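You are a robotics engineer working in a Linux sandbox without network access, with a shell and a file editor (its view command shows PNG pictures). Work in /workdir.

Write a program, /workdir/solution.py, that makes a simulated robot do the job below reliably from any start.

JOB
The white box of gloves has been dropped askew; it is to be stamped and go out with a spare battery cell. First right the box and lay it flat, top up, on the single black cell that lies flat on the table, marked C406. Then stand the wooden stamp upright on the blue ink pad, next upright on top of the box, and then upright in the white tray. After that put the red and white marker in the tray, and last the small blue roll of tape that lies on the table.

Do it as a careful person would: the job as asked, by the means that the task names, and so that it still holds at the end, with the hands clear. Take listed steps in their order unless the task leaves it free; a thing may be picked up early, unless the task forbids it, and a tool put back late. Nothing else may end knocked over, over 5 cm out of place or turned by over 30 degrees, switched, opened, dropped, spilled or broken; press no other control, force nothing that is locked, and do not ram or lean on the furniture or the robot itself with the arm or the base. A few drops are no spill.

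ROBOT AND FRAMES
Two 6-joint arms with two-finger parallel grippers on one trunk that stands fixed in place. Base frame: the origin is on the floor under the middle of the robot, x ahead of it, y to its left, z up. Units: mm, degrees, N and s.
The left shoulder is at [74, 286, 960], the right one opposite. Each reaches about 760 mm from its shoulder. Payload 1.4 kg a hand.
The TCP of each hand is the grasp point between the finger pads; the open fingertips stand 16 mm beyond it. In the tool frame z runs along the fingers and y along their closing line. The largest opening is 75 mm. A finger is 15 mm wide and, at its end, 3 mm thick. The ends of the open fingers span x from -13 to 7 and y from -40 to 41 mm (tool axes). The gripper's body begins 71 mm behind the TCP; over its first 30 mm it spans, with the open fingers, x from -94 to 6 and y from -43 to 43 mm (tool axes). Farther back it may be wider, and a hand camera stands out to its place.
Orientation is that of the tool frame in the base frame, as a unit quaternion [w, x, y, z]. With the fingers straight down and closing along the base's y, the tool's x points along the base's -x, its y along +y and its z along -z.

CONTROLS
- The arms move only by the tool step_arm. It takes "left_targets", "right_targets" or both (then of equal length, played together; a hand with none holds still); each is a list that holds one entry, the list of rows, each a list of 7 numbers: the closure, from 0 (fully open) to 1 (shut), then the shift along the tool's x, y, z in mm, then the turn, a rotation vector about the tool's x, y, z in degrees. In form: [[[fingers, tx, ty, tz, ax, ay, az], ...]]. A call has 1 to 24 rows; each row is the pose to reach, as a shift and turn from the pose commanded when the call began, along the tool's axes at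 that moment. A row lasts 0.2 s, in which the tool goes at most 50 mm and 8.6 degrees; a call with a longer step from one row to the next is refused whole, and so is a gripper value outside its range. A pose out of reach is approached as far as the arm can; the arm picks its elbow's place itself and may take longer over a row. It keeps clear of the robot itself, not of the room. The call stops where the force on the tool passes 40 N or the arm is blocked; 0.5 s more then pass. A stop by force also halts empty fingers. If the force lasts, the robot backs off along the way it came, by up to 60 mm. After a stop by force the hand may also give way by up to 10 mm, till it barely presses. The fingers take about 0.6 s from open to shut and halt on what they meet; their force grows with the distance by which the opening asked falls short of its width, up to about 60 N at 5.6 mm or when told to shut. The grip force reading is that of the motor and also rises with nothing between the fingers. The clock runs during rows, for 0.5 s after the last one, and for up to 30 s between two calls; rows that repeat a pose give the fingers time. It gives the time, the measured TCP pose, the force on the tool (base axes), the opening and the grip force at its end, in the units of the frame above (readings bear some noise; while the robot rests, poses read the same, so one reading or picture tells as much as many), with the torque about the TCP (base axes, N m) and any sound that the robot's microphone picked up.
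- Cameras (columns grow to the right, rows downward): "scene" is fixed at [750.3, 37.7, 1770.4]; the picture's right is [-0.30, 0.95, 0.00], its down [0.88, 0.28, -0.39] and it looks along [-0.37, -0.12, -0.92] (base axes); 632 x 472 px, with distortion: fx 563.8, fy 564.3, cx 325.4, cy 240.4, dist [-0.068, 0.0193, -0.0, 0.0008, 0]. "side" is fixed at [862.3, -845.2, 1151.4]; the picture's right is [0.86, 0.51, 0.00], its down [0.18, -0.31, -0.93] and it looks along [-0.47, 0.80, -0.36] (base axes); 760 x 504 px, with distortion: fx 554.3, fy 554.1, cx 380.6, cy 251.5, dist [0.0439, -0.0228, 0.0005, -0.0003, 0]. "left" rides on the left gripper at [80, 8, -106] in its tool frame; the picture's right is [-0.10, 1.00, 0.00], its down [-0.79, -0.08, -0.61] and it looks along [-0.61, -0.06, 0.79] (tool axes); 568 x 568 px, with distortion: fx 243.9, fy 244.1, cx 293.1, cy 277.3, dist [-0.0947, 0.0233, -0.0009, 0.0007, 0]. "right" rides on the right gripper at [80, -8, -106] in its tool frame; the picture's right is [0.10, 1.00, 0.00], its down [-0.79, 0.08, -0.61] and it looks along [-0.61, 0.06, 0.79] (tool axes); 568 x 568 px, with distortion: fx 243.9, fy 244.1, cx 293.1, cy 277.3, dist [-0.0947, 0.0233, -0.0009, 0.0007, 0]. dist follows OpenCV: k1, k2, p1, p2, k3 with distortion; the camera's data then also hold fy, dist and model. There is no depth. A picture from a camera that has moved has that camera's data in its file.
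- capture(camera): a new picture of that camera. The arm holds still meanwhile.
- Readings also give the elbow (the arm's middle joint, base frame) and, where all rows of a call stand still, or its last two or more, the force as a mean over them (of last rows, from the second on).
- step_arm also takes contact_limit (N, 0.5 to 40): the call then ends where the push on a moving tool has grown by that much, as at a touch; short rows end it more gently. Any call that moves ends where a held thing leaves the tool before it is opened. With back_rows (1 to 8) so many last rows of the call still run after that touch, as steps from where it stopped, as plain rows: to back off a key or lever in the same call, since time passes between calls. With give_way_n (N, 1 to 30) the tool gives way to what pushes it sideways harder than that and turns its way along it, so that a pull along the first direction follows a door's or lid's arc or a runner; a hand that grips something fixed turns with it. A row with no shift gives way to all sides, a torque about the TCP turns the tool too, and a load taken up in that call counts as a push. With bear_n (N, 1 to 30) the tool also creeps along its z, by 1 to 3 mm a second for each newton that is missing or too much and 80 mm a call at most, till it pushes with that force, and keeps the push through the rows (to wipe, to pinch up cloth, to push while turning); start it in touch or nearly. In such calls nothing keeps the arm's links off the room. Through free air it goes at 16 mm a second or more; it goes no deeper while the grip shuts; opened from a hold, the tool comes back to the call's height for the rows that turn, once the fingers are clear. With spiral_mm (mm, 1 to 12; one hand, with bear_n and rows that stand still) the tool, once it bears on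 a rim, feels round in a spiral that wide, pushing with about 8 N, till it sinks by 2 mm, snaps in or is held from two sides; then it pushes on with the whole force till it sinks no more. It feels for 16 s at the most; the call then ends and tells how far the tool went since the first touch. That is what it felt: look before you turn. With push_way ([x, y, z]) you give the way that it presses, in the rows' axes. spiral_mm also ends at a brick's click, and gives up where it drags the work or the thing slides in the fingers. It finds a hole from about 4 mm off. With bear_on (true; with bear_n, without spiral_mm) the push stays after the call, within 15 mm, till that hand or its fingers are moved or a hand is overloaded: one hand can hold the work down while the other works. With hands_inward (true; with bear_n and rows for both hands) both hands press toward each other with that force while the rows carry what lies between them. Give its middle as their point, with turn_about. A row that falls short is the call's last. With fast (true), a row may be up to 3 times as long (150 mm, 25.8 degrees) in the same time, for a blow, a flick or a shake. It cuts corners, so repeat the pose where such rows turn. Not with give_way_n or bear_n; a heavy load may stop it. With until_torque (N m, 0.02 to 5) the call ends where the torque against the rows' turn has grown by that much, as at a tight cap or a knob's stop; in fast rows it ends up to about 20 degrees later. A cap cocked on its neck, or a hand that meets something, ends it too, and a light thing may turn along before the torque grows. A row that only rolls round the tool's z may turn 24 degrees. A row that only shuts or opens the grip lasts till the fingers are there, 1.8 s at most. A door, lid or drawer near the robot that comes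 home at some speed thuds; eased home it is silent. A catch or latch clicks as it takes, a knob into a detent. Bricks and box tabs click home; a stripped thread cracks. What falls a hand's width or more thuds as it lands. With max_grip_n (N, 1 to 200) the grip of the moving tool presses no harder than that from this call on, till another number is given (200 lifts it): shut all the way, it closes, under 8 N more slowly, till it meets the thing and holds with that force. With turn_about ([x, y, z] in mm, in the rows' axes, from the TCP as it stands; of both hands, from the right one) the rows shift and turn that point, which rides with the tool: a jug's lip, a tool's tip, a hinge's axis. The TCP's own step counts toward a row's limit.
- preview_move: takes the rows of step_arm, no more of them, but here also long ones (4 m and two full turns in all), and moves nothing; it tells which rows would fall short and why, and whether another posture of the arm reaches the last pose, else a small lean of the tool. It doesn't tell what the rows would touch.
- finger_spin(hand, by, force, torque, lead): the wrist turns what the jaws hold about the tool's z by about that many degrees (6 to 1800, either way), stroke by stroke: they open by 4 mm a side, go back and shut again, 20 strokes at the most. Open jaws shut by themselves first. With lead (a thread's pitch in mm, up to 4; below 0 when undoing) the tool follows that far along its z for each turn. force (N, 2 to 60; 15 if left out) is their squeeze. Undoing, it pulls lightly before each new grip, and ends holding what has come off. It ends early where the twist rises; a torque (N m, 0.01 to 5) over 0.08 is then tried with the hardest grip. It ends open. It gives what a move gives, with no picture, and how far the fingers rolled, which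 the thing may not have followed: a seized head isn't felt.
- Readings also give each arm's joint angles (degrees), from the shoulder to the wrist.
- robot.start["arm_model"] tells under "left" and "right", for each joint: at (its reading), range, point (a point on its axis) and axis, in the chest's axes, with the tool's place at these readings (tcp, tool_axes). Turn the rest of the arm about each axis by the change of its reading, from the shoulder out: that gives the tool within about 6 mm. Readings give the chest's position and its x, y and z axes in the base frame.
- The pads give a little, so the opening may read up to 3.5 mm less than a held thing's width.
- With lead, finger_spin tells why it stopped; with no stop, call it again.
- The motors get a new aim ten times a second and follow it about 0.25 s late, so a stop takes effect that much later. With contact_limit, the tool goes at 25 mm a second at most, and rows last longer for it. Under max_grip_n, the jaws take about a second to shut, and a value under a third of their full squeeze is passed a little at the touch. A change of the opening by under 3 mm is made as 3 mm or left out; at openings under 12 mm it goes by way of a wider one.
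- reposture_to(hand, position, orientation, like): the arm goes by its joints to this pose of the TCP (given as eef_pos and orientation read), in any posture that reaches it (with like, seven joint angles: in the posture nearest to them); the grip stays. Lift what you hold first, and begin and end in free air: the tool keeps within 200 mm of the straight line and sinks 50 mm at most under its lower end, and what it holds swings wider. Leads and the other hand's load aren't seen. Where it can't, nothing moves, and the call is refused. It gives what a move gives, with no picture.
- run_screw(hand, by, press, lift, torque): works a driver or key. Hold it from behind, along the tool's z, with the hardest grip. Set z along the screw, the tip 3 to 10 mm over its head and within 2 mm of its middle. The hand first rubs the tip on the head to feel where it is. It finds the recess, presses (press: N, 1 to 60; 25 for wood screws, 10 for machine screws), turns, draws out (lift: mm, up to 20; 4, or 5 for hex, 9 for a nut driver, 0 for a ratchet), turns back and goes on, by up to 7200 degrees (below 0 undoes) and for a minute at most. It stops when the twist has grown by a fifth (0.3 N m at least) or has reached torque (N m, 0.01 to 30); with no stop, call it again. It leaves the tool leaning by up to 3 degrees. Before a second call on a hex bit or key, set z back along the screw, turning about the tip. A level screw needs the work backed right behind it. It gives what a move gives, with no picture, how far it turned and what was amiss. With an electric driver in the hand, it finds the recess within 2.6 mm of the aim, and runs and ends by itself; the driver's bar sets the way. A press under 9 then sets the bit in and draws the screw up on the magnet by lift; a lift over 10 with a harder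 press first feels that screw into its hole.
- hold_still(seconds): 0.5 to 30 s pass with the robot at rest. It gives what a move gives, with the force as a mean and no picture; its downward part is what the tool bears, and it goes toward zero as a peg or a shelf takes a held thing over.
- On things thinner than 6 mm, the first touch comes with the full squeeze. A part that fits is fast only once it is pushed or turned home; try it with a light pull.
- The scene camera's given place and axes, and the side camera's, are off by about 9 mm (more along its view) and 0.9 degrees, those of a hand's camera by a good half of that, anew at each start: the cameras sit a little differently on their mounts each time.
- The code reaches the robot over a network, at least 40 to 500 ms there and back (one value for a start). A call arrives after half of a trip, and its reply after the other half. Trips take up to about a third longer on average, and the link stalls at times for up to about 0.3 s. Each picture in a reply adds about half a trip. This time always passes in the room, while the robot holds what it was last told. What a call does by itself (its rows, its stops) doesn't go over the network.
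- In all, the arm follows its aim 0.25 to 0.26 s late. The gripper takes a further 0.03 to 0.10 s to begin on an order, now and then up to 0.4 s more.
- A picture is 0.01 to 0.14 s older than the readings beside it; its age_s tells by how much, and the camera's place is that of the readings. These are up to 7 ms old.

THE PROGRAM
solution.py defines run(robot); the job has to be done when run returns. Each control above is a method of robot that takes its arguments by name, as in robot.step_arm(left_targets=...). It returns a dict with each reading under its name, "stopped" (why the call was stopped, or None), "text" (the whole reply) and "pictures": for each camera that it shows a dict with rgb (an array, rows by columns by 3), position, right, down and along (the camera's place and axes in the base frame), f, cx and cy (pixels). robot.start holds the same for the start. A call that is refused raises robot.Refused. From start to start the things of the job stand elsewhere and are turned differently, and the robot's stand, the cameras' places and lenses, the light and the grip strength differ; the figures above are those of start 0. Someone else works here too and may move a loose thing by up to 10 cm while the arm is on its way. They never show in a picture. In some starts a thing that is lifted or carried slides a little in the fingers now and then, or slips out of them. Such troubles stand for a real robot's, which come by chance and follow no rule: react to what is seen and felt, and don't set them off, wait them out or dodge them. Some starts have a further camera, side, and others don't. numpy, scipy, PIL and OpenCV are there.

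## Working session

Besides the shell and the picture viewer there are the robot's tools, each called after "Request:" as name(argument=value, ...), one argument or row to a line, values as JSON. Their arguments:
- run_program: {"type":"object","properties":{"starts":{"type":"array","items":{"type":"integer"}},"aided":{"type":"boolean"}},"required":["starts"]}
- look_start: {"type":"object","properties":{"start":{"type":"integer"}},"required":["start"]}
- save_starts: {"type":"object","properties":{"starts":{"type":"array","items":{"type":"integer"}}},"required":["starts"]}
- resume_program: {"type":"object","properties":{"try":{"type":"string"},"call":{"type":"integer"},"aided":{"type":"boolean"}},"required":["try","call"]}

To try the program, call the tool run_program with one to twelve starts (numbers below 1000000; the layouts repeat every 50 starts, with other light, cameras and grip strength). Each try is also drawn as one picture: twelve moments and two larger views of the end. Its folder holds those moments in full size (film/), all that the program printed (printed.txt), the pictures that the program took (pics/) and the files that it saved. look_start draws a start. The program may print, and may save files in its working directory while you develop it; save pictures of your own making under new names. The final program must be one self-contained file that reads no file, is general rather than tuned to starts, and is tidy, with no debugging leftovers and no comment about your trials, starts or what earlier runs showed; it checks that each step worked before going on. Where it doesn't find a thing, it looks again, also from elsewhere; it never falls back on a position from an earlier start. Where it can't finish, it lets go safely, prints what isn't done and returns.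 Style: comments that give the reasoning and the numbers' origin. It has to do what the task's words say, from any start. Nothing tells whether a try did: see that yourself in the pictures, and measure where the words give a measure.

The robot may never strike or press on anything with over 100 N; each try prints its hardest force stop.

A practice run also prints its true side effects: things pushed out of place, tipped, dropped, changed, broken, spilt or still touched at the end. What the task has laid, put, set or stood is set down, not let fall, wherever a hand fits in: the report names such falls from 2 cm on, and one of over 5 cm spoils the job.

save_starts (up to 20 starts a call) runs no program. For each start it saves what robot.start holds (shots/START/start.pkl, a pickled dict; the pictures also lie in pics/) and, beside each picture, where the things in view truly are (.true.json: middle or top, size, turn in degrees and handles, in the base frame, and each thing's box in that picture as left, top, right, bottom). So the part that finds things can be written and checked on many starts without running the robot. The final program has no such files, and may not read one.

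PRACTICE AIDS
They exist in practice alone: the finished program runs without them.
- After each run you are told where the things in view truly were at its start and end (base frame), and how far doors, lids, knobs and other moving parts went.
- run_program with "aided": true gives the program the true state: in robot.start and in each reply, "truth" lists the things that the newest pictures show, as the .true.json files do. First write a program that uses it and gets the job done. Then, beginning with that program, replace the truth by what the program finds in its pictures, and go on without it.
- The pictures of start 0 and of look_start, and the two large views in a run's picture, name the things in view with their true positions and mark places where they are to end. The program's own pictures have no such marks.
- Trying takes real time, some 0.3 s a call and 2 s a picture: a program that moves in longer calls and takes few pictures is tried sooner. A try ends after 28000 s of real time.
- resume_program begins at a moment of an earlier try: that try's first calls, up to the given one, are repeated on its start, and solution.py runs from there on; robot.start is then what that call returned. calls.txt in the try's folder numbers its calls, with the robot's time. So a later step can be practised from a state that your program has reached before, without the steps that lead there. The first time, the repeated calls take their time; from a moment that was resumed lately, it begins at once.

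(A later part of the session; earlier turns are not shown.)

```bash
cd /workdir && cat src/p1_geo.py
```

```text
"""Lays the box of gloves on the cell, stamps it, and clears the stamp, marker and tape into the tray.

The things are known by shape and colour, and their outlines are fitted to the pictures.
One Kalman filter holds their poses together with the errors of the cameras and of the arms'
readings, so every picture also teaches where the fingers truly are.  Grasps, set-downs and
ways are chosen by trying many of them against a model of the hand and of the table's things.

Units are mm and degrees.  A pose is a 4 x 4 matrix; most functions take whole arrays of them.
"""
import itertools

import cv2
import numpy as np
from scipy.spatial import ConvexHull
from scipy.spatial.transform import Rotation

X, Y, Z = np.eye(3)


# ---------------------------------------------------------------- poses

def shift(p):
    p = np.asarray(p, float)
    T = np.zeros(p.shape[:-1] + (4, 4)) + np.eye(4)
    T[..., :3, 3] = p
    return T


def turn(axis, degrees=1.):
    """The turn by the rotation vector axis * degrees (Rodrigues' formula)."""
    v = np.radians(np.asarray(axis, float) * np.asarray(degrees, float)[..., None])
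    a = np.linalg.norm(v, axis=-1)[..., None, None] / np.pi
    K = np.cross(np.eye(3), v[..., None, :])
    T = shift(0 * v)
    T[..., :3, :3] += np.sinc(a) * K + np.sinc(a / 2) ** 2 / 2 * (K @ K)
    return T


def inverse(T):
    out = shift(-(T[..., None, :3, 3] @ T[..., :3, :3])[..., 0, :])
    out[..., :3, :3] = np.swapaxes(T[..., :3, :3], -1, -2)
    return out


def carry(T, points):
    """Points given in the frame T, in T's parent frame."""
    return points @ np.swapaxes(T[..., :3, :3], -1, -2) + T[..., None, :3, 3]


def nudge(T, step):
    """T shifted by step[:3] and turned about its own origin by step[3:], both in the parent's axes."""
    step = np.asarray(step, float)
    out = turn(step[..., 3:]) @ T
    out[..., :3, 3] = T[..., :3, 3] + step[..., :3]
    return out


def between(A, B):
    """The step for which nudge(A, step) is B."""
    return np.r_[B[:3, 3] - A[:3, 3], Rotation.from_matrix(B[:3, :3] @ A[:3, :3].T).as_rotvec(degrees=True)]


def length(v):
    return np.linalg.norm(v, axis=-1)


def unit(v):
    return v / np.maximum(length(v), 1e-9)[..., None]


def grid(*axes):
    """Every combination of the axes' values, one in a row."""
    return np.array(list(itertools.product(*axes)), float)


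def heading(T):
    return np.degrees(np.arctan2(T[..., 1, 0], T[..., 0, 0]))


def lean(T):
    """The angle between the frame's z and the vertical."""
    return np.degrees(np.arccos(np.clip(T[..., 2, 2], -1, 1)))


# ---------------------------------------------------------------- the arms

# The links and joint ranges are those of robot.start["arm_model"]; the left arm mirrors the right.
SIDE = {'right': 1, 'left': -1}
UPPER_ARM, FOREARM, WRIST_LINK = 264., np.hypot(245, 60), 74.
ELBOW_OFFSET = np.degrees(np.arctan2(60, 245))
TCP_FROM_WRIST = np.array([44., 0, 166.3])
JOINT_MIN = np.array([-148., -88, 2, -88, 2, -118])
JOINT_MAX = np.array([173., 118, 175, 88, 178, 118])
AHEAD = turn(Y, 90)     # fingers pointing ahead, closing along y, camera below


def arm_base(side):
    return np.array([60., -300. * side, 960.])


def forward(side, q):
    """The tool's pose at joint angles q, and the shoulder, elbow and two wrist points."""
    q = np.moveaxis(np.asarray(q, float), -1, 0)
    swivel = turn(Z, side * q[0])
    points = [arm_base(side) + 20 * swivel[..., :3, 0]]
    for link, angle in ((UPPER_ARM, q[1]), (FOREARM, q[1] + q[2] - ELBOW_OFFSET), (WRIST_LINK, q[1] + q[2] + q[3])):
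        angle = np.radians(angle)[..., None]
        points.append(points[-1] + link * (swivel[..., :3, 0] * np.sin(angle) + Z * np.cos(angle)))
    wrist = swivel @ turn(Y, q[1] + q[2] + q[3] - 90) @ turn(Z, side * (90 - q[4])) @ turn(X, side * q[5])
    return shift(points[-1]) @ wrist @ AHEAD @ shift(TCP_FROM_WRIST), points


def joints_for(side, T):
    """The joint angles for the tool pose T; a pose too far away comes out with the elbow straight."""
    wrist = T[..., :3, 3] - T[..., :3, :3] @ TCP_FROM_WRIST - arm_base(side)
    swivel = np.degrees(np.arctan2(wrist[..., 1], wrist[..., 0]))
    M = turn(Z, -swivel) @ T @ AHEAD.T
    pitch = np.arctan2(-M[..., 2, 0], M[..., 0, 0])
    out = length(wrist[..., :2]) - 20 - WRIST_LINK * np.cos(pitch)
    up = wrist[..., 2] + WRIST_LINK * np.sin(pitch)
    bend = np.arccos(np.clip((out ** 2 + up ** 2 - UPPER_ARM ** 2 - FOREARM ** 2) / (2 * UPPER_ARM * FOREARM), -1, 1))
    shoulder = np.degrees(np.arctan2(out, up) - np.arctan2(FOREARM * np.sin(bend), UPPER_ARM + FOREARM * np.cos(bend)))
    elbow = np.degrees(bend) + ELBOW_OFFSET
    yaw = np.degrees(np.arcsin(np.clip(M[..., 1, 0], -1, 1)))
    roll = np.degrees(np.arctan2(-M[..., 1, 2], M[..., 1, 1]))
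    return np.stack([side * swivel, shoulder, elbow, np.degrees(pitch) + 90 - shoulder - elbow,
                     90 - side * yaw, side * roll], -1)


def joint_room(q):
    """Degrees to the nearest joint limit.  The last 14 degrees of elbow bend give only 4 mm of
    reach, so they don't count, and the rest counts half."""
    return np.minimum(np.minimum(q - JOINT_MIN, JOINT_MAX - q).min(-1), (q[..., 2] - ELBOW_OFFSET - 14) / 2)


def tool_pose(hand, reply):
    """The TCP's pose as a reply reads it."""
    T = shift(reply[hand + '_eef_pos'])
    T[:3, :3] = Rotation.from_quat(np.roll(reply[hand + '_orientation'], -1)).as_matrix()
    return T


# A finger is a pointed plate with a straight edge at x = 8.  Rows: z, the x of its slanting edge,
# its thickness; measured in the hand cameras' pictures.
FINGER = np.array([[16.5, 5, .5], [13.8, -1, 1.2], [10.3, -7.5, 2.5], [-.4, -17.5, 4.3], [-13, -24.7, 6.5],
                   [-32, -37.5, 14.5], [-41, -50, 18.5], [-52, -80, 23.3], [-58, -94, 23.5], [-70, -94, 24]])


def _finger_points():
    points = []
    for z in np.r_[16.5, 12:-71:-8.2]:
        edge, thick = (np.interp(-z, -FINGER[:, 0], FINGER[:, k]) for k in (1, 2))
        for x in np.linspace(edge, 8, int((8 - edge) / 18) + 2):
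            points += [(x, 0, z), (x, thick, z)]
    return np.array(points)


FINGER_POINTS = _finger_points()


def arm_balls(side, q):
    """Balls (centres, radii) that cover the gripper's body, its motor and camera, the wrist and the arm."""
    T, (shoulder, elbow, wrist, last) = forward(side, q)
    body = np.vstack([np.c_[grid((-80, -56, -32, -8), (-29, 0, 29), [-86]), np.full(12, 17)],
                      [(-44, 0, z, 32) for z in (-112, -135, -158, -180)],
                      [(x, -8 * side, -118, 9) for x in (0, 16, 32, 48, 64)], [(88, -8 * side, -116, 19)]])
    across = turn(Z, side * np.asarray(q)[..., 0])[..., :3, 1]
    motor = np.cross(unit(last - wrist), across)      # the wrist's yaw motor stands out this way
    arm = [last + 62 * motor, (last + wrist) / 2 + 20 * motor, wrist]
    arm += [a + (b - a) * k for a, b in ((wrist, elbow), (elbow, shoulder)) for k in np.arange(1, 7) / 6]
    return np.concatenate([carry(T, body[:, :3]), np.stack(arm, -2)], -2), np.r_[body[:, 3], np.full(len(arm), 39)]


# ---------------------------------------------------------------- shapes

# What sets an outline's inside off from its outside.  An outline that is MAYBE_DARK may also be missing.
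WOOD, RED, BLUE, LIGHT, DARK, ANY, WHITE, MAYBE_DARK = range(8)


def cuboid(xs, ys, zs):
    return grid(xs, ys, zs)


def lathe(profile, sides=16):
    """Corner points of a round body about z; the profile lists (z, radius)."""
    a = np.arange(sides) * 2 * np.pi / sides
    return np.vstack([np.c_[r * np.cos(a), r * np.sin(a), np.full(sides, z)] for z, r in profile])


class Solid:
    """A convex body: its corners and the planes that bound it."""

    def __init__(self, corners):
        self.corners = np.asarray(corners, float)
        self.planes = np.unique(ConvexHull(self.corners).equations.round(4), axis=0)

    def entry(self, eye, points):
        """At which fraction of the way from the eye to each point the ray enters (inf: it misses)."""
        height = self.planes[:, :3] @ eye + self.planes[:, 3]
        sink = (eye - points) @ self.planes[:, :3].T
        t = height / np.where(abs(sink) < 1e-9, 1e-9, sink)
        enter, leave = np.where(sink > -1e-9, t, 0).max(1), np.where(sink > -1e-9, np.inf, t).min(1)
        return np.where(enter < leave, enter, np.inf)


def outline(corners, tone, face=None):
    """Samples, at most 5 mm apart, along the edges of a convex body.

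    A sample shows when exactly one of the two planes beside it faces the camera, that is on the
    silhouette.  With a face (given by its normal) only that face's edges are taken, and they show
    whenever it does.  Columns: point, direction, both planes, length, tone.
    """
    corners = np.asarray(corners, float)
    hull = ConvexHull(corners)
    rows = []
    for i, k in np.ndindex(hull.neighbors.shape):
        j = hull.neighbors[i, k]
        one, other = hull.equations[i], hull.equations[j]
        if one[:3] @ other[:3] > .9999 or (j < i if face is None else one[:3] @ face < .99):
            continue
        a, b = corners[np.delete(hull.simplices[i], k)]
        n = int(np.ceil(length(b - a) / 5))
        rows += [np.r_[a + (b - a) * (m + .5) / n, unit(np.cross(one[:3], other[:3])), one,
                       other if face is None else [0, 0, 0, -1], length(b - a) / n, tone] for m in range(n)]
    return np.array(rows)


class Shape:
    """A kind of thing: solids to keep clear of, and outlines to look for.  Its origin is the middle of its foot.

    period: the turn about the vertical after which it looks the same.
    plain: all of one colour, so that no edge shows where it overlaps itself.
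    pitch: how closely a search has to try it; thin lines need a fine one.
    """

    def __init__(self, solids, outlines, period=180, plain=False, pitch=12):
        self.solids = [Solid(s) for s in solids]
        self.corners = np.vstack(solids)
        self.edges = np.vstack(outlines)
        self.period, self.plain, self.pitch = period, plain, pitch


def _shapes():
    """The sizes are the things' own, taken from close pictures."""
    box = cuboid((-107, 107), (-61, 61), (0, 66))
    label = cuboid((-95.5, 95.5), (-61, 61), (13, 52.6))      # printed on one of its long sides
    cell = cuboid((-91, 91), (-58, 58), (0, 45))       # its terminals stand 6 mm out of one long side
    tray = cuboid((-100, 100), (-75, 75), (0, 40))
    walls = [cuboid((-100, 100), (s * 70, s * 75), (0, 40)) for s in (-1, 1)]
    walls += [cuboid((s * 95, s * 100), (-75, 75), (0, 40)) for s in (-1, 1)]
    # The pad's origin is under the ink; its open lid lies flat on the +y side.
    ink, case, lid = (cuboid((-51, 51), (-32, 32), (0, 14.5)), cuboid((-54, 54), (-35.5, 36), (0, 16)),
                      cuboid((-54, 54), (36, 108), (0, 9)))
    foot = cuboid((-30.4, 30.4), (-14.2, 14.2), (6, 16))     # the wood less its rounded edges; the rubber is under it
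    neck = lathe([(16, 8.4), (37, 6.8)], 12)
    knob = lathe([(37, 6.8), (55, 13.8), (60.5, 15.4), (69, 14.4), (74.5, 9), (78, 1.5)], 18)
    cap, barrel, plug = (carry(shift(8.8 * Z) @ turn(Y, 90), lathe([(a, r), (b, r)], 14))
                         for a, b, r in ((20, 66.8, 8.6), (-60.2, 18.7, 8.6), (-68.1, -60.2, 8.3)))
    tape, core = lathe([(0, 31), (19, 31)], 24), lathe([(0, 20.5), (19, 20.5)], 24)
    # The console is found by its red stop button, 70 mm above the table.
    button = lathe([(56, 21), (63, 21), (68, 13)])
    console = [cuboid((-49, 93), (-29, 323), (0, 42)), cuboid((-18, 70), (-47, -30), (0, 6)),
               lathe([(42, 23), (72, 23)], 8), cuboid((-20, 25), (35, 300), (42, 72))]
    return {
        'box': Shape([box], [outline(box, WHITE, Z), outline(box, ANY)]
                     + [outline(label, MAYBE_DARK, face) for face in (Y, -Y)]),
        'pad': Shape([case, lid], [outline(ink, BLUE, Z), outline(np.vstack([case, lid]), DARK)], 360),
        'stamp': Shape([foot, neck, knob], [outline(part, WOOD) for part in (foot, neck, knob)], plain=True),
        'marker': Shape([cap, barrel, plug], [outline(cap, RED), outline(barrel, LIGHT), outline(plug, RED)], 360),
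        'tape': Shape([tape], [outline(tape, BLUE), outline(core, LIGHT, Z)], 1),
        'console': Shape(console, [outline(button, RED), outline(console[0], LIGHT, Z)], 1),
        'cell': Shape([cell * [1, 1.09, 1]], [outline(cell, DARK), outline(cell, MAYBE_DARK, Z)]),
        'tray': Shape(walls, [outline(tray, LIGHT, Z), outline(tray * [.965, .952, 1], DARK, Z)], pitch=5),
    }


def _finger_shape(sign):
    """A finger, with its origin on its inner face level with the TCP; in parts, as its back is hollow."""
    parts = [np.array([(x, sign * y, z) for z, edge, thick in rows for x, y in ((8, 0), (8, thick), (edge, 0))])
             for rows in (FINGER[:5], FINGER[4:6], FINGER[5:8], FINGER[7:])]
    edges = np.vstack([outline(part, DARK) for part in parts[:2]])
    return Shape(parts, [edges[abs(edges[:, 5]) > .4]], plain=True)     # only the edges that run along it


TABLE_Z = 720.
SHAPES = _shapes()
THINGS = list(SHAPES)
FINGERS = [(hand, sign) for hand in SIDE for sign in (-1, 1)]
PALM = Solid(cuboid((-94, 9), (-45, 45), (-101, -59)))      # the gripper's body with the fingers' slides
SHAPES.update({finger: _finger_shape(finger[1]) for finger in FINGERS})
# The cell fixture and its hoses are bolted to the same table as the console; these are in the console's frame.
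FIXTURE = [Solid(cuboid((190, 600), (-1100, -530), (0, 85))), Solid(cuboid((240, 600), (-1100, -440), (0, 330))),
           Solid(cuboid((285, 600), (-440, -340), (0, 330)))]
# What a thing may come to rest on besides the table: half the length and width of the surface, and its height.
RESTS_ON = {'box': {'tray': (100, 75, 40), 'cell': (91, 58, 45)},
            'stamp': {'tray': (100, 75, 3), 'pad': (55, 36, 14), 'cell': (91, 58, 45), 'box': (107, 61, 66)},
            'marker': {'tray': (100, 75, 3)}, 'tape': {'tray': (100, 75, 3)}}
```

```bash
cd /workdir && cat src/p2_see.py
```

```text
# ---------------------------------------------------------------- pictures

def camera_pose(picture):
    T = shift(picture['position'])
    u, _, v = np.linalg.svd(np.array([picture['right'], picture['down'], picture['along']], float).T)
    T[:3, :3] = u @ v
    return T


class Picture:
    """A camera's picture as maps of how wooden, red, blue, light and dark each spot is."""

    def __init__(self, camera, data):
        self.camera = camera
        self.given = camera_pose(data)
        self.focal = np.array([data['f'], data.get('fy', data['f'])])
        self.centre = np.array([data['cx'], data['cy']])
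        self.lens = np.asarray(data.get('dist', np.zeros(5)), float)
        self.size = np.array(data['rgb'].shape[1::-1])
        # Logarithms turn light and colour cast into offsets.  Most of any view is grey, so the
        # median colour is the cast.  The 10 added keeps the grain of dark spots down.
        r, g, b = np.moveaxis(np.log(cv2.GaussianBlur(data['rgb'].astype('f4'), (0, 0), .7) + 10), 2, 0)
        warm, cold, light = r - g - np.median(r - g), b - g - np.median(b - g), (r + g + b) / 3
        colours = [np.minimum(-cold, 3 * warm + .2), warm + cold - .1, np.minimum(cold - warm, 4 * cold + .1)]
        white = np.exp(2 * (light - np.percentile(light, 99.5)))       # stresses the brightest things
        self.maps = {0: np.stack([np.maximum(c, 0) for c in colours] + [light, -light, light, white, -light])}

    def project(self, points):
        """Pixels of points given in the camera's frame."""
        xy = points[..., :2] / np.maximum(points[..., 2:], 1)
        rr = np.minimum((xy ** 2).sum(-1, keepdims=True), 6)
        k1, k2, p1, p2, k3 = self.lens
        xy = xy * (1 + rr * (k1 + rr * (k2 + rr * k3)) + 2 * (xy @ [p2, p1])[..., None]) + rr * [p2, p1]
        return xy * self.focal + self.centre

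    def shows(self, pixels, border=4):
        return ((pixels > border) & (pixels < self.size - 1 - border)).all(-1)

    def contrast(self, pixels, normals, tone, reach):
        """0 to 1: how clearly the tone is stronger at `reach` pixels inside an outline than outside."""
        blur = int(reach / 2)
        if blur not in self.maps:
            self.maps[blur] = np.stack([cv2.GaussianBlur(m, (0, 0), blur) for m in self.maps[0]])
        inside, outside = (np.clip(pixels + s * reach * normals + .5, 0, self.size - 1).astype(int) for s in (-1, 1))
        maps = self.maps[blur]
        step = maps[tone, inside[..., 1], inside[..., 0]] - maps[tone, outside[..., 1], outside[..., 0]]
        return np.tanh(np.where(tone == ANY, abs(step) / 2, np.maximum(step, 0)) / .35)

    def nearest_edges(self, pixels, normals, tone, reach):
        """For each outline sample, the pixels along its normal to the best edge within reach, and that edge's
        clearness from 0 (there is none) to 1."""
        along = np.arange(-reach - 1.5, reach + 1.6, .5)
        u, v = np.moveaxis(pixels[:, None] + along[:, None] * normals[:, None], 2, 0).astype('f4')
        profile = np.zeros(u.shape)
        for t in np.unique(tone):
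            profile[tone == t] = cv2.remap(self.maps[0][t], u[tone == t], v[tone == t], cv2.INTER_CUBIC,
                                           borderMode=cv2.BORDER_REPLICATE)
        drop = profile[:, :-4] - profile[:, 4:]
        drop = np.where((tone == ANY)[:, None], abs(drop), drop)
        before, here, after, along = drop[:, :-2], drop[:, 1:-1], drop[:, 2:], along[3:-3]
        # 0.06 is about three times the grain of the noisiest camera.
        merit = np.where((here > .06) & (here >= before) & (here >= after),
                         np.minimum(here, .4) * np.exp(-.5 * (along / reach) ** 2), 0)
        best = np.arange(len(merit)), merit.argmax(1)
        fine = (before - after)[best] / np.minimum((before + after - 2 * here)[best], -1e-6) / 4
        return np.where(merit[best] > 0, along[best[1]] + fine, 0), (merit[best] > 0) * np.minimum(here[best] / .15, 1)


class Outline:
    """Outline samples of a shape as a camera would see them, for one pose or many (in the camera's frame)."""

    def __init__(self, picture, edges, T):
        eye = inverse(T)[..., :, 3]
        self.points, self.tone = edges[:, :3], edges[:, 15].astype(int)
        seen = carry(T, self.points)
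        self.pixels = picture.project(seen)
        tangent = picture.project(carry(T, self.points + edges[:, 3:6])) - self.pixels
        # Which of the two planes faces the camera tells on which side of the edge the outside is.
        self.sense = 1. * (eye @ edges[:, 6:10].T > 0) - (eye @ edges[:, 10:14].T > 0)
        stretch = length(tangent) + 1e-9
        self.normals = tangent[..., ::-1] * [-1, 1] * (self.sense / stretch)[..., None]
        self.span = abs(self.sense) * edges[:, 14] * stretch      # pixels of edge that a sample stands for
        self.framed = picture.shows(self.pixels) & (seen[..., 2] > 40)


# ---------------------------------------------------------------- what is where

# Standard deviations, as steps for nudge() where they have six entries.
FIXED_CAMERA_ERROR = [7, 7, 14, .9, .9, .9]       # the brief: 9 mm, more along the view, and 0.9 degrees
MOUNT_ERROR = [3.5, 3.5, 7, .4, .4, .4]              # a good half of that for the hands' cameras
JOINT_ERROR = [.7, .7, .7, 3, 3, 3]               # the wrist's joints make most of the hand's 2 to 6 degrees
BASE_ERROR = [5, 5, 5]
POSTURE_ERROR = np.array([2.5, 2.5, 2.5, .6, .6, .6])   # what these leave over; it is new after 30 degrees of travel
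LOADED_ERROR = np.array([4, 4, 6, 2, 2, 1])        # the same with the box's weight bending the arm
LYING = [12, 12, .5, .3, .3, 8]                   # a thing that rests on something level
BOLTED = [12, 12, .5, .3, .3, 1.5]                # the console is square with the table, which the robot faces
LOOSE = [12, 12, 10, 6, 6, 8]                     # a thing that may lean
GRIPPED = [1.5, 1, 1.5, 2, 2, 1.5]                # in the tool's frame, just after the fingers have shut
SLID = np.array([6, 1.5, 6, 2, 8, 2])             # a thing can slide and pivot between the pads
CREEP = [.4, .4, 0, 0, 0, .2]                     # allowed from picture to picture, so that no fit is final
FOUND, SURE = .58, .75                            # shares of an outline on its edges; clutter gives up to 0.5
WORK_AREA = ((230, 800), (-520, 560))             # x and y of the table as far as the arms reach


class World:
    """A Kalman filter over the things' poses and the errors of cameras and arms.

    self.x holds all corrections and self.P their covariance.  Methods that take x accept a stack
    of them, which gives the derivatives in one call.
    """

    def __init__(self, start):
        errors = {name: LYING for name in THINGS}
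        errors.update(scene=FIXED_CAMERA_ERROR, side=FIXED_CAMERA_ERROR)
        for hand in SIDE:
            errors.update({(hand, 'mount'): MOUNT_ERROR, (hand, 'joints'): JOINT_ERROR,
                           (hand, 'base'): BASE_ERROR, (hand, 'posture'): POSTURE_ERROR})
        ends = np.cumsum([len(e) for e in errors.values()])
        self.slot = {key: slice(end - len(errors[key]), end) for key, end in zip(errors, ends)}
        self.P = np.diag(np.concatenate(list(errors.values())) ** 2.)
        self.x = np.zeros(len(self.P))
        self.anchor = {}    # thing -> the pose that its correction applies to; in the tool's frame while it is held
        self.holder = {}    # thing -> hand
        self.trust = {}     # thing -> how well the last pictures bore its pose out, as a support
        self.mount = {hand: inverse(tool_pose(hand, start)) @ camera_pose(start['pictures'][hand]) for hand in SIDE}
        self.q = {hand: joints_for(SIDE[hand], tool_pose(hand, start)) for hand in SIDE}
        self.opening = {hand: start[hand + '_grip_width'] for hand in SIDE}
        self.random = np.random.default_rng(0)

    # -- the state

    def read(self, reply):
        for hand in SIDE:
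            self.arm_at(hand, tool_pose(hand, reply))
            self.opening[hand] = reply[hand + '_grip_width']

    def arm_at(self, hand, T):
        q = joints_for(SIDE[hand], T)
        error = LOADED_ERROR if self.holder.get('box') == hand else POSTURE_ERROR
        self.fade((hand, 'posture'), error, np.exp(-length(q - self.q[hand]) / 30))
        self.q[hand] = q

    def fade(self, key, error, keep=0.):
        """Forgets a correction, all but the share `keep`."""
        s = self.slot[key]
        self.x[s] *= keep
        self.P[s] *= keep
        self.P[:, s] *= keep
        self.P[s, s] += np.diag(np.square(error) * (1 - keep ** 2))

    def loosen(self, key, error):
        self.P[self.slot[key], self.slot[key]] += np.diag(np.square(error))

    def put(self, name, T, error, holder=None):
        """Takes the thing to be at T, give or take the error, and to be in that hand or in none."""
        self.holder[name] = holder
        self.anchor[name] = inverse(self.tool(holder)) @ T if holder else T
        self.fade(name, BOLTED if name == 'console' else error)

    def part(self, key, x):
        return (self.x if x is None else x)[..., self.slot[key]]

    def tool(self, hand, x=None):
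        """Where the tool truly is."""
        T = forward(SIDE[hand], self.q[hand] + self.part((hand, 'joints'), x))[0]
        return nudge(shift(self.part((hand, 'base'), x)) @ T, self.part((hand, 'posture'), x))

    def reading_for(self, hand, T, here=False):
        """The joint readings that bring the tool truly to T; `here` if T is close to where it is now."""
        if here:
            T = nudge(T, -self.part((hand, 'posture'), None))
        return joints_for(SIDE[hand], shift(-self.part((hand, 'base'), None)) @ T) - self.part((hand, 'joints'), None)

    def pose(self, name, x=None):
        if name not in THINGS:
            hand, sign = name
            return self.tool(hand, x) @ shift(sign * self.opening[hand] / 2 * Y)
        if self.holder[name]:
            return self.tool(self.holder[name], x) @ nudge(np.eye(4), self.part(name, x)) @ self.anchor[name]
        return nudge(self.anchor[name], self.part(name, x))

    def camera(self, picture, x=None):
        hand = picture.camera
        if hand in SIDE:
            return self.tool(hand, x) @ self.mount[hand] @ nudge(np.eye(4), self.part((hand, 'mount'), x))
        return picture.given @ nudge(np.eye(4), self.part(picture.camera, x))

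    def lying(self):
        return [name for name in self.anchor if not self.holder[name]]

    def balls(self, hand):
        centres, radii = arm_balls(SIDE[hand], self.q[hand] + self.part((hand, 'joints'), None))
        return centres + self.part((hand, 'base'), None), radii

    # -- fitting outlines

    def unhidden(self, name, eye, points):
        """Which of the points just outside a thing's outline the eye sees past the robot and the things."""
        free = np.ones(len(points), bool)
        for other in list(self.anchor) + FINGERS:
            local = carry(inverse(self.pose(other)), np.vstack([eye, points]))
            for solid in SHAPES[other].solids if other != name or SHAPES[name].plain else ():
                entry = solid.entry(local[0], local[1:])
                free &= np.isinf(entry) if other == name else (1 - entry) * length(points - eye) < 4
        rays = unit(points - eye)
        for hand in SIDE:
            local = carry(inverse(self.tool(hand)), np.vstack([eye, points]))
            free &= PALM.entry(local[0], local[1:]) > 1
            centres, radii = self.balls(hand)
            depth = rays @ (centres - eye).T
            miss = length(centres - eye) ** 2 - depth ** 2
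            free &= ~((miss < radii ** 2) & (depth > 2 * radii) & (depth < length(points - eye)[:, None])).any(1)
        return free

    def visible_edges(self, picture, name):
        camera, T, shape = self.camera(picture), self.pose(name), SHAPES[name]
        view = Outline(picture, shape.edges, inverse(camera) @ T)
        keep = np.flatnonzero((view.span > 0) & view.framed)
        points, eye = carry(T, view.points[keep]), camera[:3, 3]
        # An edge needs a free view of a few pixels beside it.
        outward = unit(np.cross(points - eye, shape.edges[keep, 3:6] @ T[:3, :3].T)) * view.sense[keep, None]
        pixel = outward * length(points - eye)[:, None] / picture.focal[0]
        return shape.edges[keep[self.unhidden(name, eye, points + .4 * pixel)
                                & self.unhidden(name, eye, points + 2.5 * pixel)]]

    def linearise(self, picture, edges):
        """Pixels, normals, tones and spans of the samples, and their pixels' derivatives by the state."""
        trials = self.x + np.vstack([0 * self.x, .01 * np.eye(len(self.x))])
        into_camera = inverse(self.camera(picture, trials))
        columns = []
        for name, rows in edges.items():
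            T = into_camera @ self.pose(name, trials)
            view = Outline(picture, rows, T[0])
            pixels = picture.project(carry(T, view.points))
            columns.append((view.pixels, view.normals, view.tone, view.span,
                            np.moveaxis(pixels[1:] - pixels[0], 0, 2) / .01))
        return [np.concatenate(c) for c in zip(*columns)]

    def coarse_fit(self, picture, edges):
        """Brings the outlines within a few pixels of their edges: a cross-entropy search over the
        eight directions in which the state's uncertainty moves them most."""
        pixels, normals, tone, span, J = self.linearise(picture, edges)
        some = self.random.choice(len(span), 250, p=np.sqrt(span) / np.sqrt(span).sum())
        pixels, normals, tone, J = pixels[some], normals[some], tone[some], J[some]
        root = np.linalg.cholesky(self.P)
        ways = root @ np.linalg.svd((J @ root).reshape(-1, len(root)), full_matrices=False)[2][:8].T
        mean, spread = np.zeros(8), 1.4 ** 2 * np.eye(8)
        for _ in range(12):
            trials = self.random.multivariate_normal(mean, spread, 700)
            moved = np.moveaxis(J @ ways @ trials.T, 2, 0)
            scatter = np.median(length(moved - moved.mean(0)))
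            if scatter < 1.2:
                break
            score = picture.contrast(pixels + moved, normals, tone, np.clip(scatter / 2, 2, 8)).mean(1)
            best = trials[np.argsort(.002 * (trials ** 2).sum(1) - score)[:30]]
            mean, spread = best.mean(0), .8 * np.cov(best.T) + .15 * spread
        self.x = self.x + ways @ mean

    def fit(self, picture, names, start=None):
        """Updates the state from the outlines of these things, beginning at `start` or with a coarse search.

        For each thing of which enough is in view it gives the support, that is the share of the
        outline which lies on an edge of the right tone, and the outline's length in pixels.
        """
        prior = self.x
        self.x = prior if start is None else start
        for reach in (None, 5, 3, 2, 2) if start is None else (3, 2, 2):
            if reach != 2:
                edges = {name: self.visible_edges(picture, name) for name in names}
                edges = {name: rows for name, rows in edges.items() if len(rows) > 7}
            if not edges:
                self.x = prior
                return {}, {}
            if reach is None:
                self.coarse_fit(picture, edges)
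                continue
            pixels, normals, tone, span, J = self.linearise(picture, edges)
            J = np.einsum('nk,nkp->np', normals, J)
            offset, clear = picture.nearest_edges(pixels, normals, tone, reach)
            origin = self.x
            for _ in range(4):
                # Neighbouring samples err alike: 30 pixels of edge count as one measurement, good to 0.7 pixels.
                miss = offset - J @ (self.x - origin)
                weight = clear * span / 30 / .7 ** 2 / (1 + (miss / (reach / 3)) ** 2)
                gain = np.eye(len(prior)) + self.P @ J.T @ (weight[:, None] * J)
                self.x = prior + np.linalg.solve(gain, self.P @ J.T @ (weight * (offset + J @ (origin - prior))))
        P = np.linalg.solve(gain, self.P)
        self.P = (P + P.T) / 2
        owner = np.repeat(np.arange(len(edges)), [len(rows) for rows in edges.values()])
        hit = span * clear * (abs(miss) < 1.5)
        spans, hits = np.bincount(owner, np.where(tone == MAYBE_DARK, hit, span)), np.bincount(owner, hit)
        kept = [(name, k) for k, name in enumerate(edges) if spans[k] > 40]
        return {name: hits[k] / spans[k] for name, k in kept}, {name: spans[k] for name, k in kept}

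    # -- searching

    def floor_under(self, name, places):
        """The height on which a thing would rest at these places (x, y)."""
        z = np.full(len(places), TABLE_Z)
        for other, (a, b, top) in RESTS_ON.get(name, {}).items():
            if other in self.lying():
                T = self.pose(other)
                z = np.maximum(z, (abs((places - T[:2, 3]) @ T[:2, :2]) < (a, b)).all(1) * (T[2, 3] + top))
        return z

    def mask_for(self, picture, name):
        """The pixels that belong to the robot and to other things, except those that this one may rest on."""
        into_camera = inverse(self.camera(picture))
        others = [key for key in list(self.anchor) + FINGERS if key != name and key not in RESTS_ON.get(name, ())]
        bodies = [carry(self.pose(key), solid.corners) for key in others for solid in SHAPES[key].solids]
        ball = lathe([(-.9, .5), (0, 1.05), (.9, .5)], 8)
        bodies += [centre + radius * ball for hand in SIDE for centre, radius in zip(*self.balls(hand))]
        masked = np.zeros(picture.size[::-1], 'u1')
        for corners in bodies:
            seen = carry(into_camera, corners)
            if seen[:, 2].min() > 20:
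                cv2.fillConvexPoly(masked, cv2.convexHull(picture.project(seen).round().astype('i4')), 1)
        return cv2.dilate(masked, np.ones((7, 7), 'u1')) > 0

    def likeness(self, picture, edges, poses, reach, masked):
        """0 to 1 for each pose: how well the outline would fit the picture there."""
        into_camera, scores = inverse(self.camera(picture)), []
        for batch in np.array_split(poses, len(poses) // 300 + 1):
            view = Outline(picture, edges, into_camera @ batch)
            u, v = np.moveaxis(np.clip(view.pixels, 0, picture.size - 1).astype(int), 2, 0)
            open_span = view.span * view.framed * ~masked[v, u]
            seen = (open_span * picture.contrast(view.pixels, view.normals, view.tone, reach)).sum(1)
            # A part that can't be seen counts a third as much as one that is missing.
            scores.append(seen / ((2 * open_span.sum(1) + view.span.sum(1)) / 3 + 1e-6))
        return np.concatenate(scores)

    def search(self, picture, name, near=None, radius=0, rests=(np.eye(4),)):
        """The pose that fits best, or None; anywhere on the table or within the radius of a place.
        `rests` are the ways in which the thing may lie."""
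        shape, into_camera, masked = SHAPES[name], inverse(self.camera(picture)), self.mask_for(picture, name)
        places = grid(*(np.arange(low, high, shape.pitch) for low, high in WORK_AREA))
        if near is not None:
            places = places[length(places - near[:2]) < radius]
        places = np.c_[places, self.floor_under(name, places)]
        middles = carry(into_camera, places + [0, 0, shape.edges[0, 2]])
        pixels = picture.project(middles)
        keep = picture.shows(pixels, -20) & (middles[:, 2] > 60)
        if not keep.any():
            return None
        scale = picture.focal[0] / np.median(middles[keep, 2])      # pixels for a millimetre
        tone = int(shape.edges[0, 15])
        if tone in (WOOD, RED, BLUE):
            # Only places with the thing's own colour close by are worth trying.
            away = cv2.distanceTransform(((picture.maps[0][tone] < .2) | masked).astype('u1'), cv2.DIST_L2, 3)
            u, v = np.clip(pixels, 0, picture.size - 1).astype(int).T
            keep &= away[v, u] * middles[:, 2] / picture.focal[0] < (35 if name in ('marker', 'stamp') else 25)
        if not keep.any():
            return None
        size = length(shape.edges[:, :2]).max()
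        step = np.degrees(1.9 * shape.pitch / max(size, 45))
        turns = np.concatenate([turn(Z, np.arange(0, shape.period if rest[2, 2] > .99 else 360, step)) @ rest
                                for rest in rests])
        poses = (shift(places[keep])[:, None] @ turns).reshape(-1, 4, 4)
        scores = self.likeness(picture, shape.edges[::len(shape.edges) // 50], poses,
                               np.clip(.7 * shape.pitch * scale, 1.5, 9), masked)
        # The best few are refined by ever smaller random steps.
        poses = poses[np.argsort(-scores)[:20]]
        for step in shape.pitch * np.array([.5, .35, .25, .15, .1]):
            spread = [step, step, 0, 0, 0, np.degrees(step / size) * (shape.period > 1 or len(rests) > 1)]
            trials = nudge(poses[:, None], self.random.normal(size=(len(poses), 30, 6)) * spread)
            trials[:, 0] = poses
            scores = self.likeness(picture, shape.edges[::3], trials.reshape(-1, 4, 4), np.clip(step * scale, 1.5, 9),
                                   masked).reshape(len(poses), -1)
            poses, scores = trials[np.arange(len(poses)), scores.argmax(1)], scores.max(1)
        return poses[scores.argmax()] if scores.max() > .28 else None

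    # -- taking in a picture

    def saved(self):
        return self.x.copy(), self.P.copy(), dict(self.anchor), dict(self.holder)

    def restore(self, state):
        self.x, self.P, self.anchor, self.holder = state[0].copy(), state[1].copy(), dict(state[2]), dict(state[3])

    def best_fit(self, picture, names, least):
        """Fits several times if need be, as the coarse search can go astray, and gives supports and spans.
        The update is dropped unless the best support reaches `least`."""
        before = self.saved()
        best = -1, before, {}, {}
        for attempt in range(6):
            support, spans = self.fit(picture, names)
            mean = np.average(list(support.values()), weights=np.sqrt(list(spans.values()))) if support else 0
            if mean > best[0]:
                best = mean, self.saved(), support, spans
            self.restore(before)
            if best[0] > .75 - .04 * attempt or not support:
                break
        if max(best[2].values(), default=0) < least:
            return {}, {}
        self.restore(best[1])
        return best[2:]

    def candidate(self, picture, name, near, radius, rests):
        """Searches for a thing and tries the find out.  Gives its pose and its support."""
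        T = self.search(picture, name, near, radius, rests)
        if T is None:
            return None, 0
        before = self.saved()
        self.put(name, T, LYING)
        support, T = self.fit(picture, [name], self.x)[0].get(name, 0), self.pose(name)
        self.restore(before)
        return T, support

    def find(self, picture, name, old, everywhere):
        """A pose for the thing that fits clearly better than its old support, or None."""
        near, radius = (None, 0) if everywhere else (self.pose(name)[:3, 3], 40 if old > FOUND else 130)
        rests = [np.eye(4)]
        if name == 'box' and 'tray' not in self.anchor:
            rests = [shift(40 * Z)]       # it was dropped onto the tray, which it mostly hides
        if name == 'tray' and name not in self.anchor:
            if 'box' not in self.anchor:
                return None
            near, radius = self.pose('box')[:3, 3], 70
        T, new = self.candidate(picture, name, near, radius, rests)
        return T if new > max(FOUND, old + .2) else None

    def follow(self, picture, name):
        """Fits a thing in a hand and gives its support.  It is taken to have slid only if that fits clearly better."""
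        before, best = self.saved(), (-1, None)
        for share in (.05, 1, 2.5):
            self.restore(before)
            self.loosen(name, share * SLID)
            support = self.best_fit(picture, [name], .4)[0].get(name, 0)
            if support > best[0] + .15:
                best = support, self.saved()
            if best[0] > SURE:
                break
        self.restore(best[1])
        return best[0]

    def observe(self, picture, seek=()):
        """Updates everything from one picture, and gives the support of each thing in view.

        A thing that doesn't fit is searched for around its old place, since someone may have moved
        it; the things in `seek` are searched for on the whole table.
        """
        hand = picture.camera
        if hand in SIDE:
            # The picture's own pose is newer than the last reading: the arm may have been settling.
            self.arm_at(hand, picture.given @ inverse(self.mount[hand]))
            self.best_fit(picture, [(hand, -1), (hand, 1)], .5)
        for name in self.lying():
            self.loosen(name, CREEP)
        before = self.saved()
        support, spans = self.best_fit(picture, self.lying(), .65)
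        # Where nothing fits a hand's picture, it is not known where its camera is.
        moved = {}
        for name in THINGS if support or hand not in SIDE else ():
            old = support.get(name, self.trust.get(name, 0))
            if not self.holder.get(name) and old < SURE and (name in seek or name in support):
                T = self.find(picture, name, old, name in seek)
                if T is not None:
                    moved[name] = T
                    self.put(name, T, LYING)
        misfits = [name for name, share in support.items() if share < .4 and name not in moved]
        if moved or misfits:
            # The wrong outlines may have pulled at the rest, so the picture is taken in anew without them.
            fitted = self.x
            self.restore(before)
            for name, T in moved.items():
                self.put(name, T, LYING)
            fitting = [name for name in self.lying() if name not in misfits]
            for old, new in zip((support, spans), self.fit(picture, fitting, fitted)):
                old.update(new)
        for name, share in support.items():
            # A glimpse of an outline changes the trust in its place less than a full view.
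            weight = 1 if name in moved else min(spans[name] / 200, .8)
            self.trust[name] = weight * share + (1 - weight) * self.trust.get(name, 0)
        for name in self.anchor:
            if self.holder[name]:
                support[name] = self.follow(picture, name)
        self.moved = moved
        return support
```

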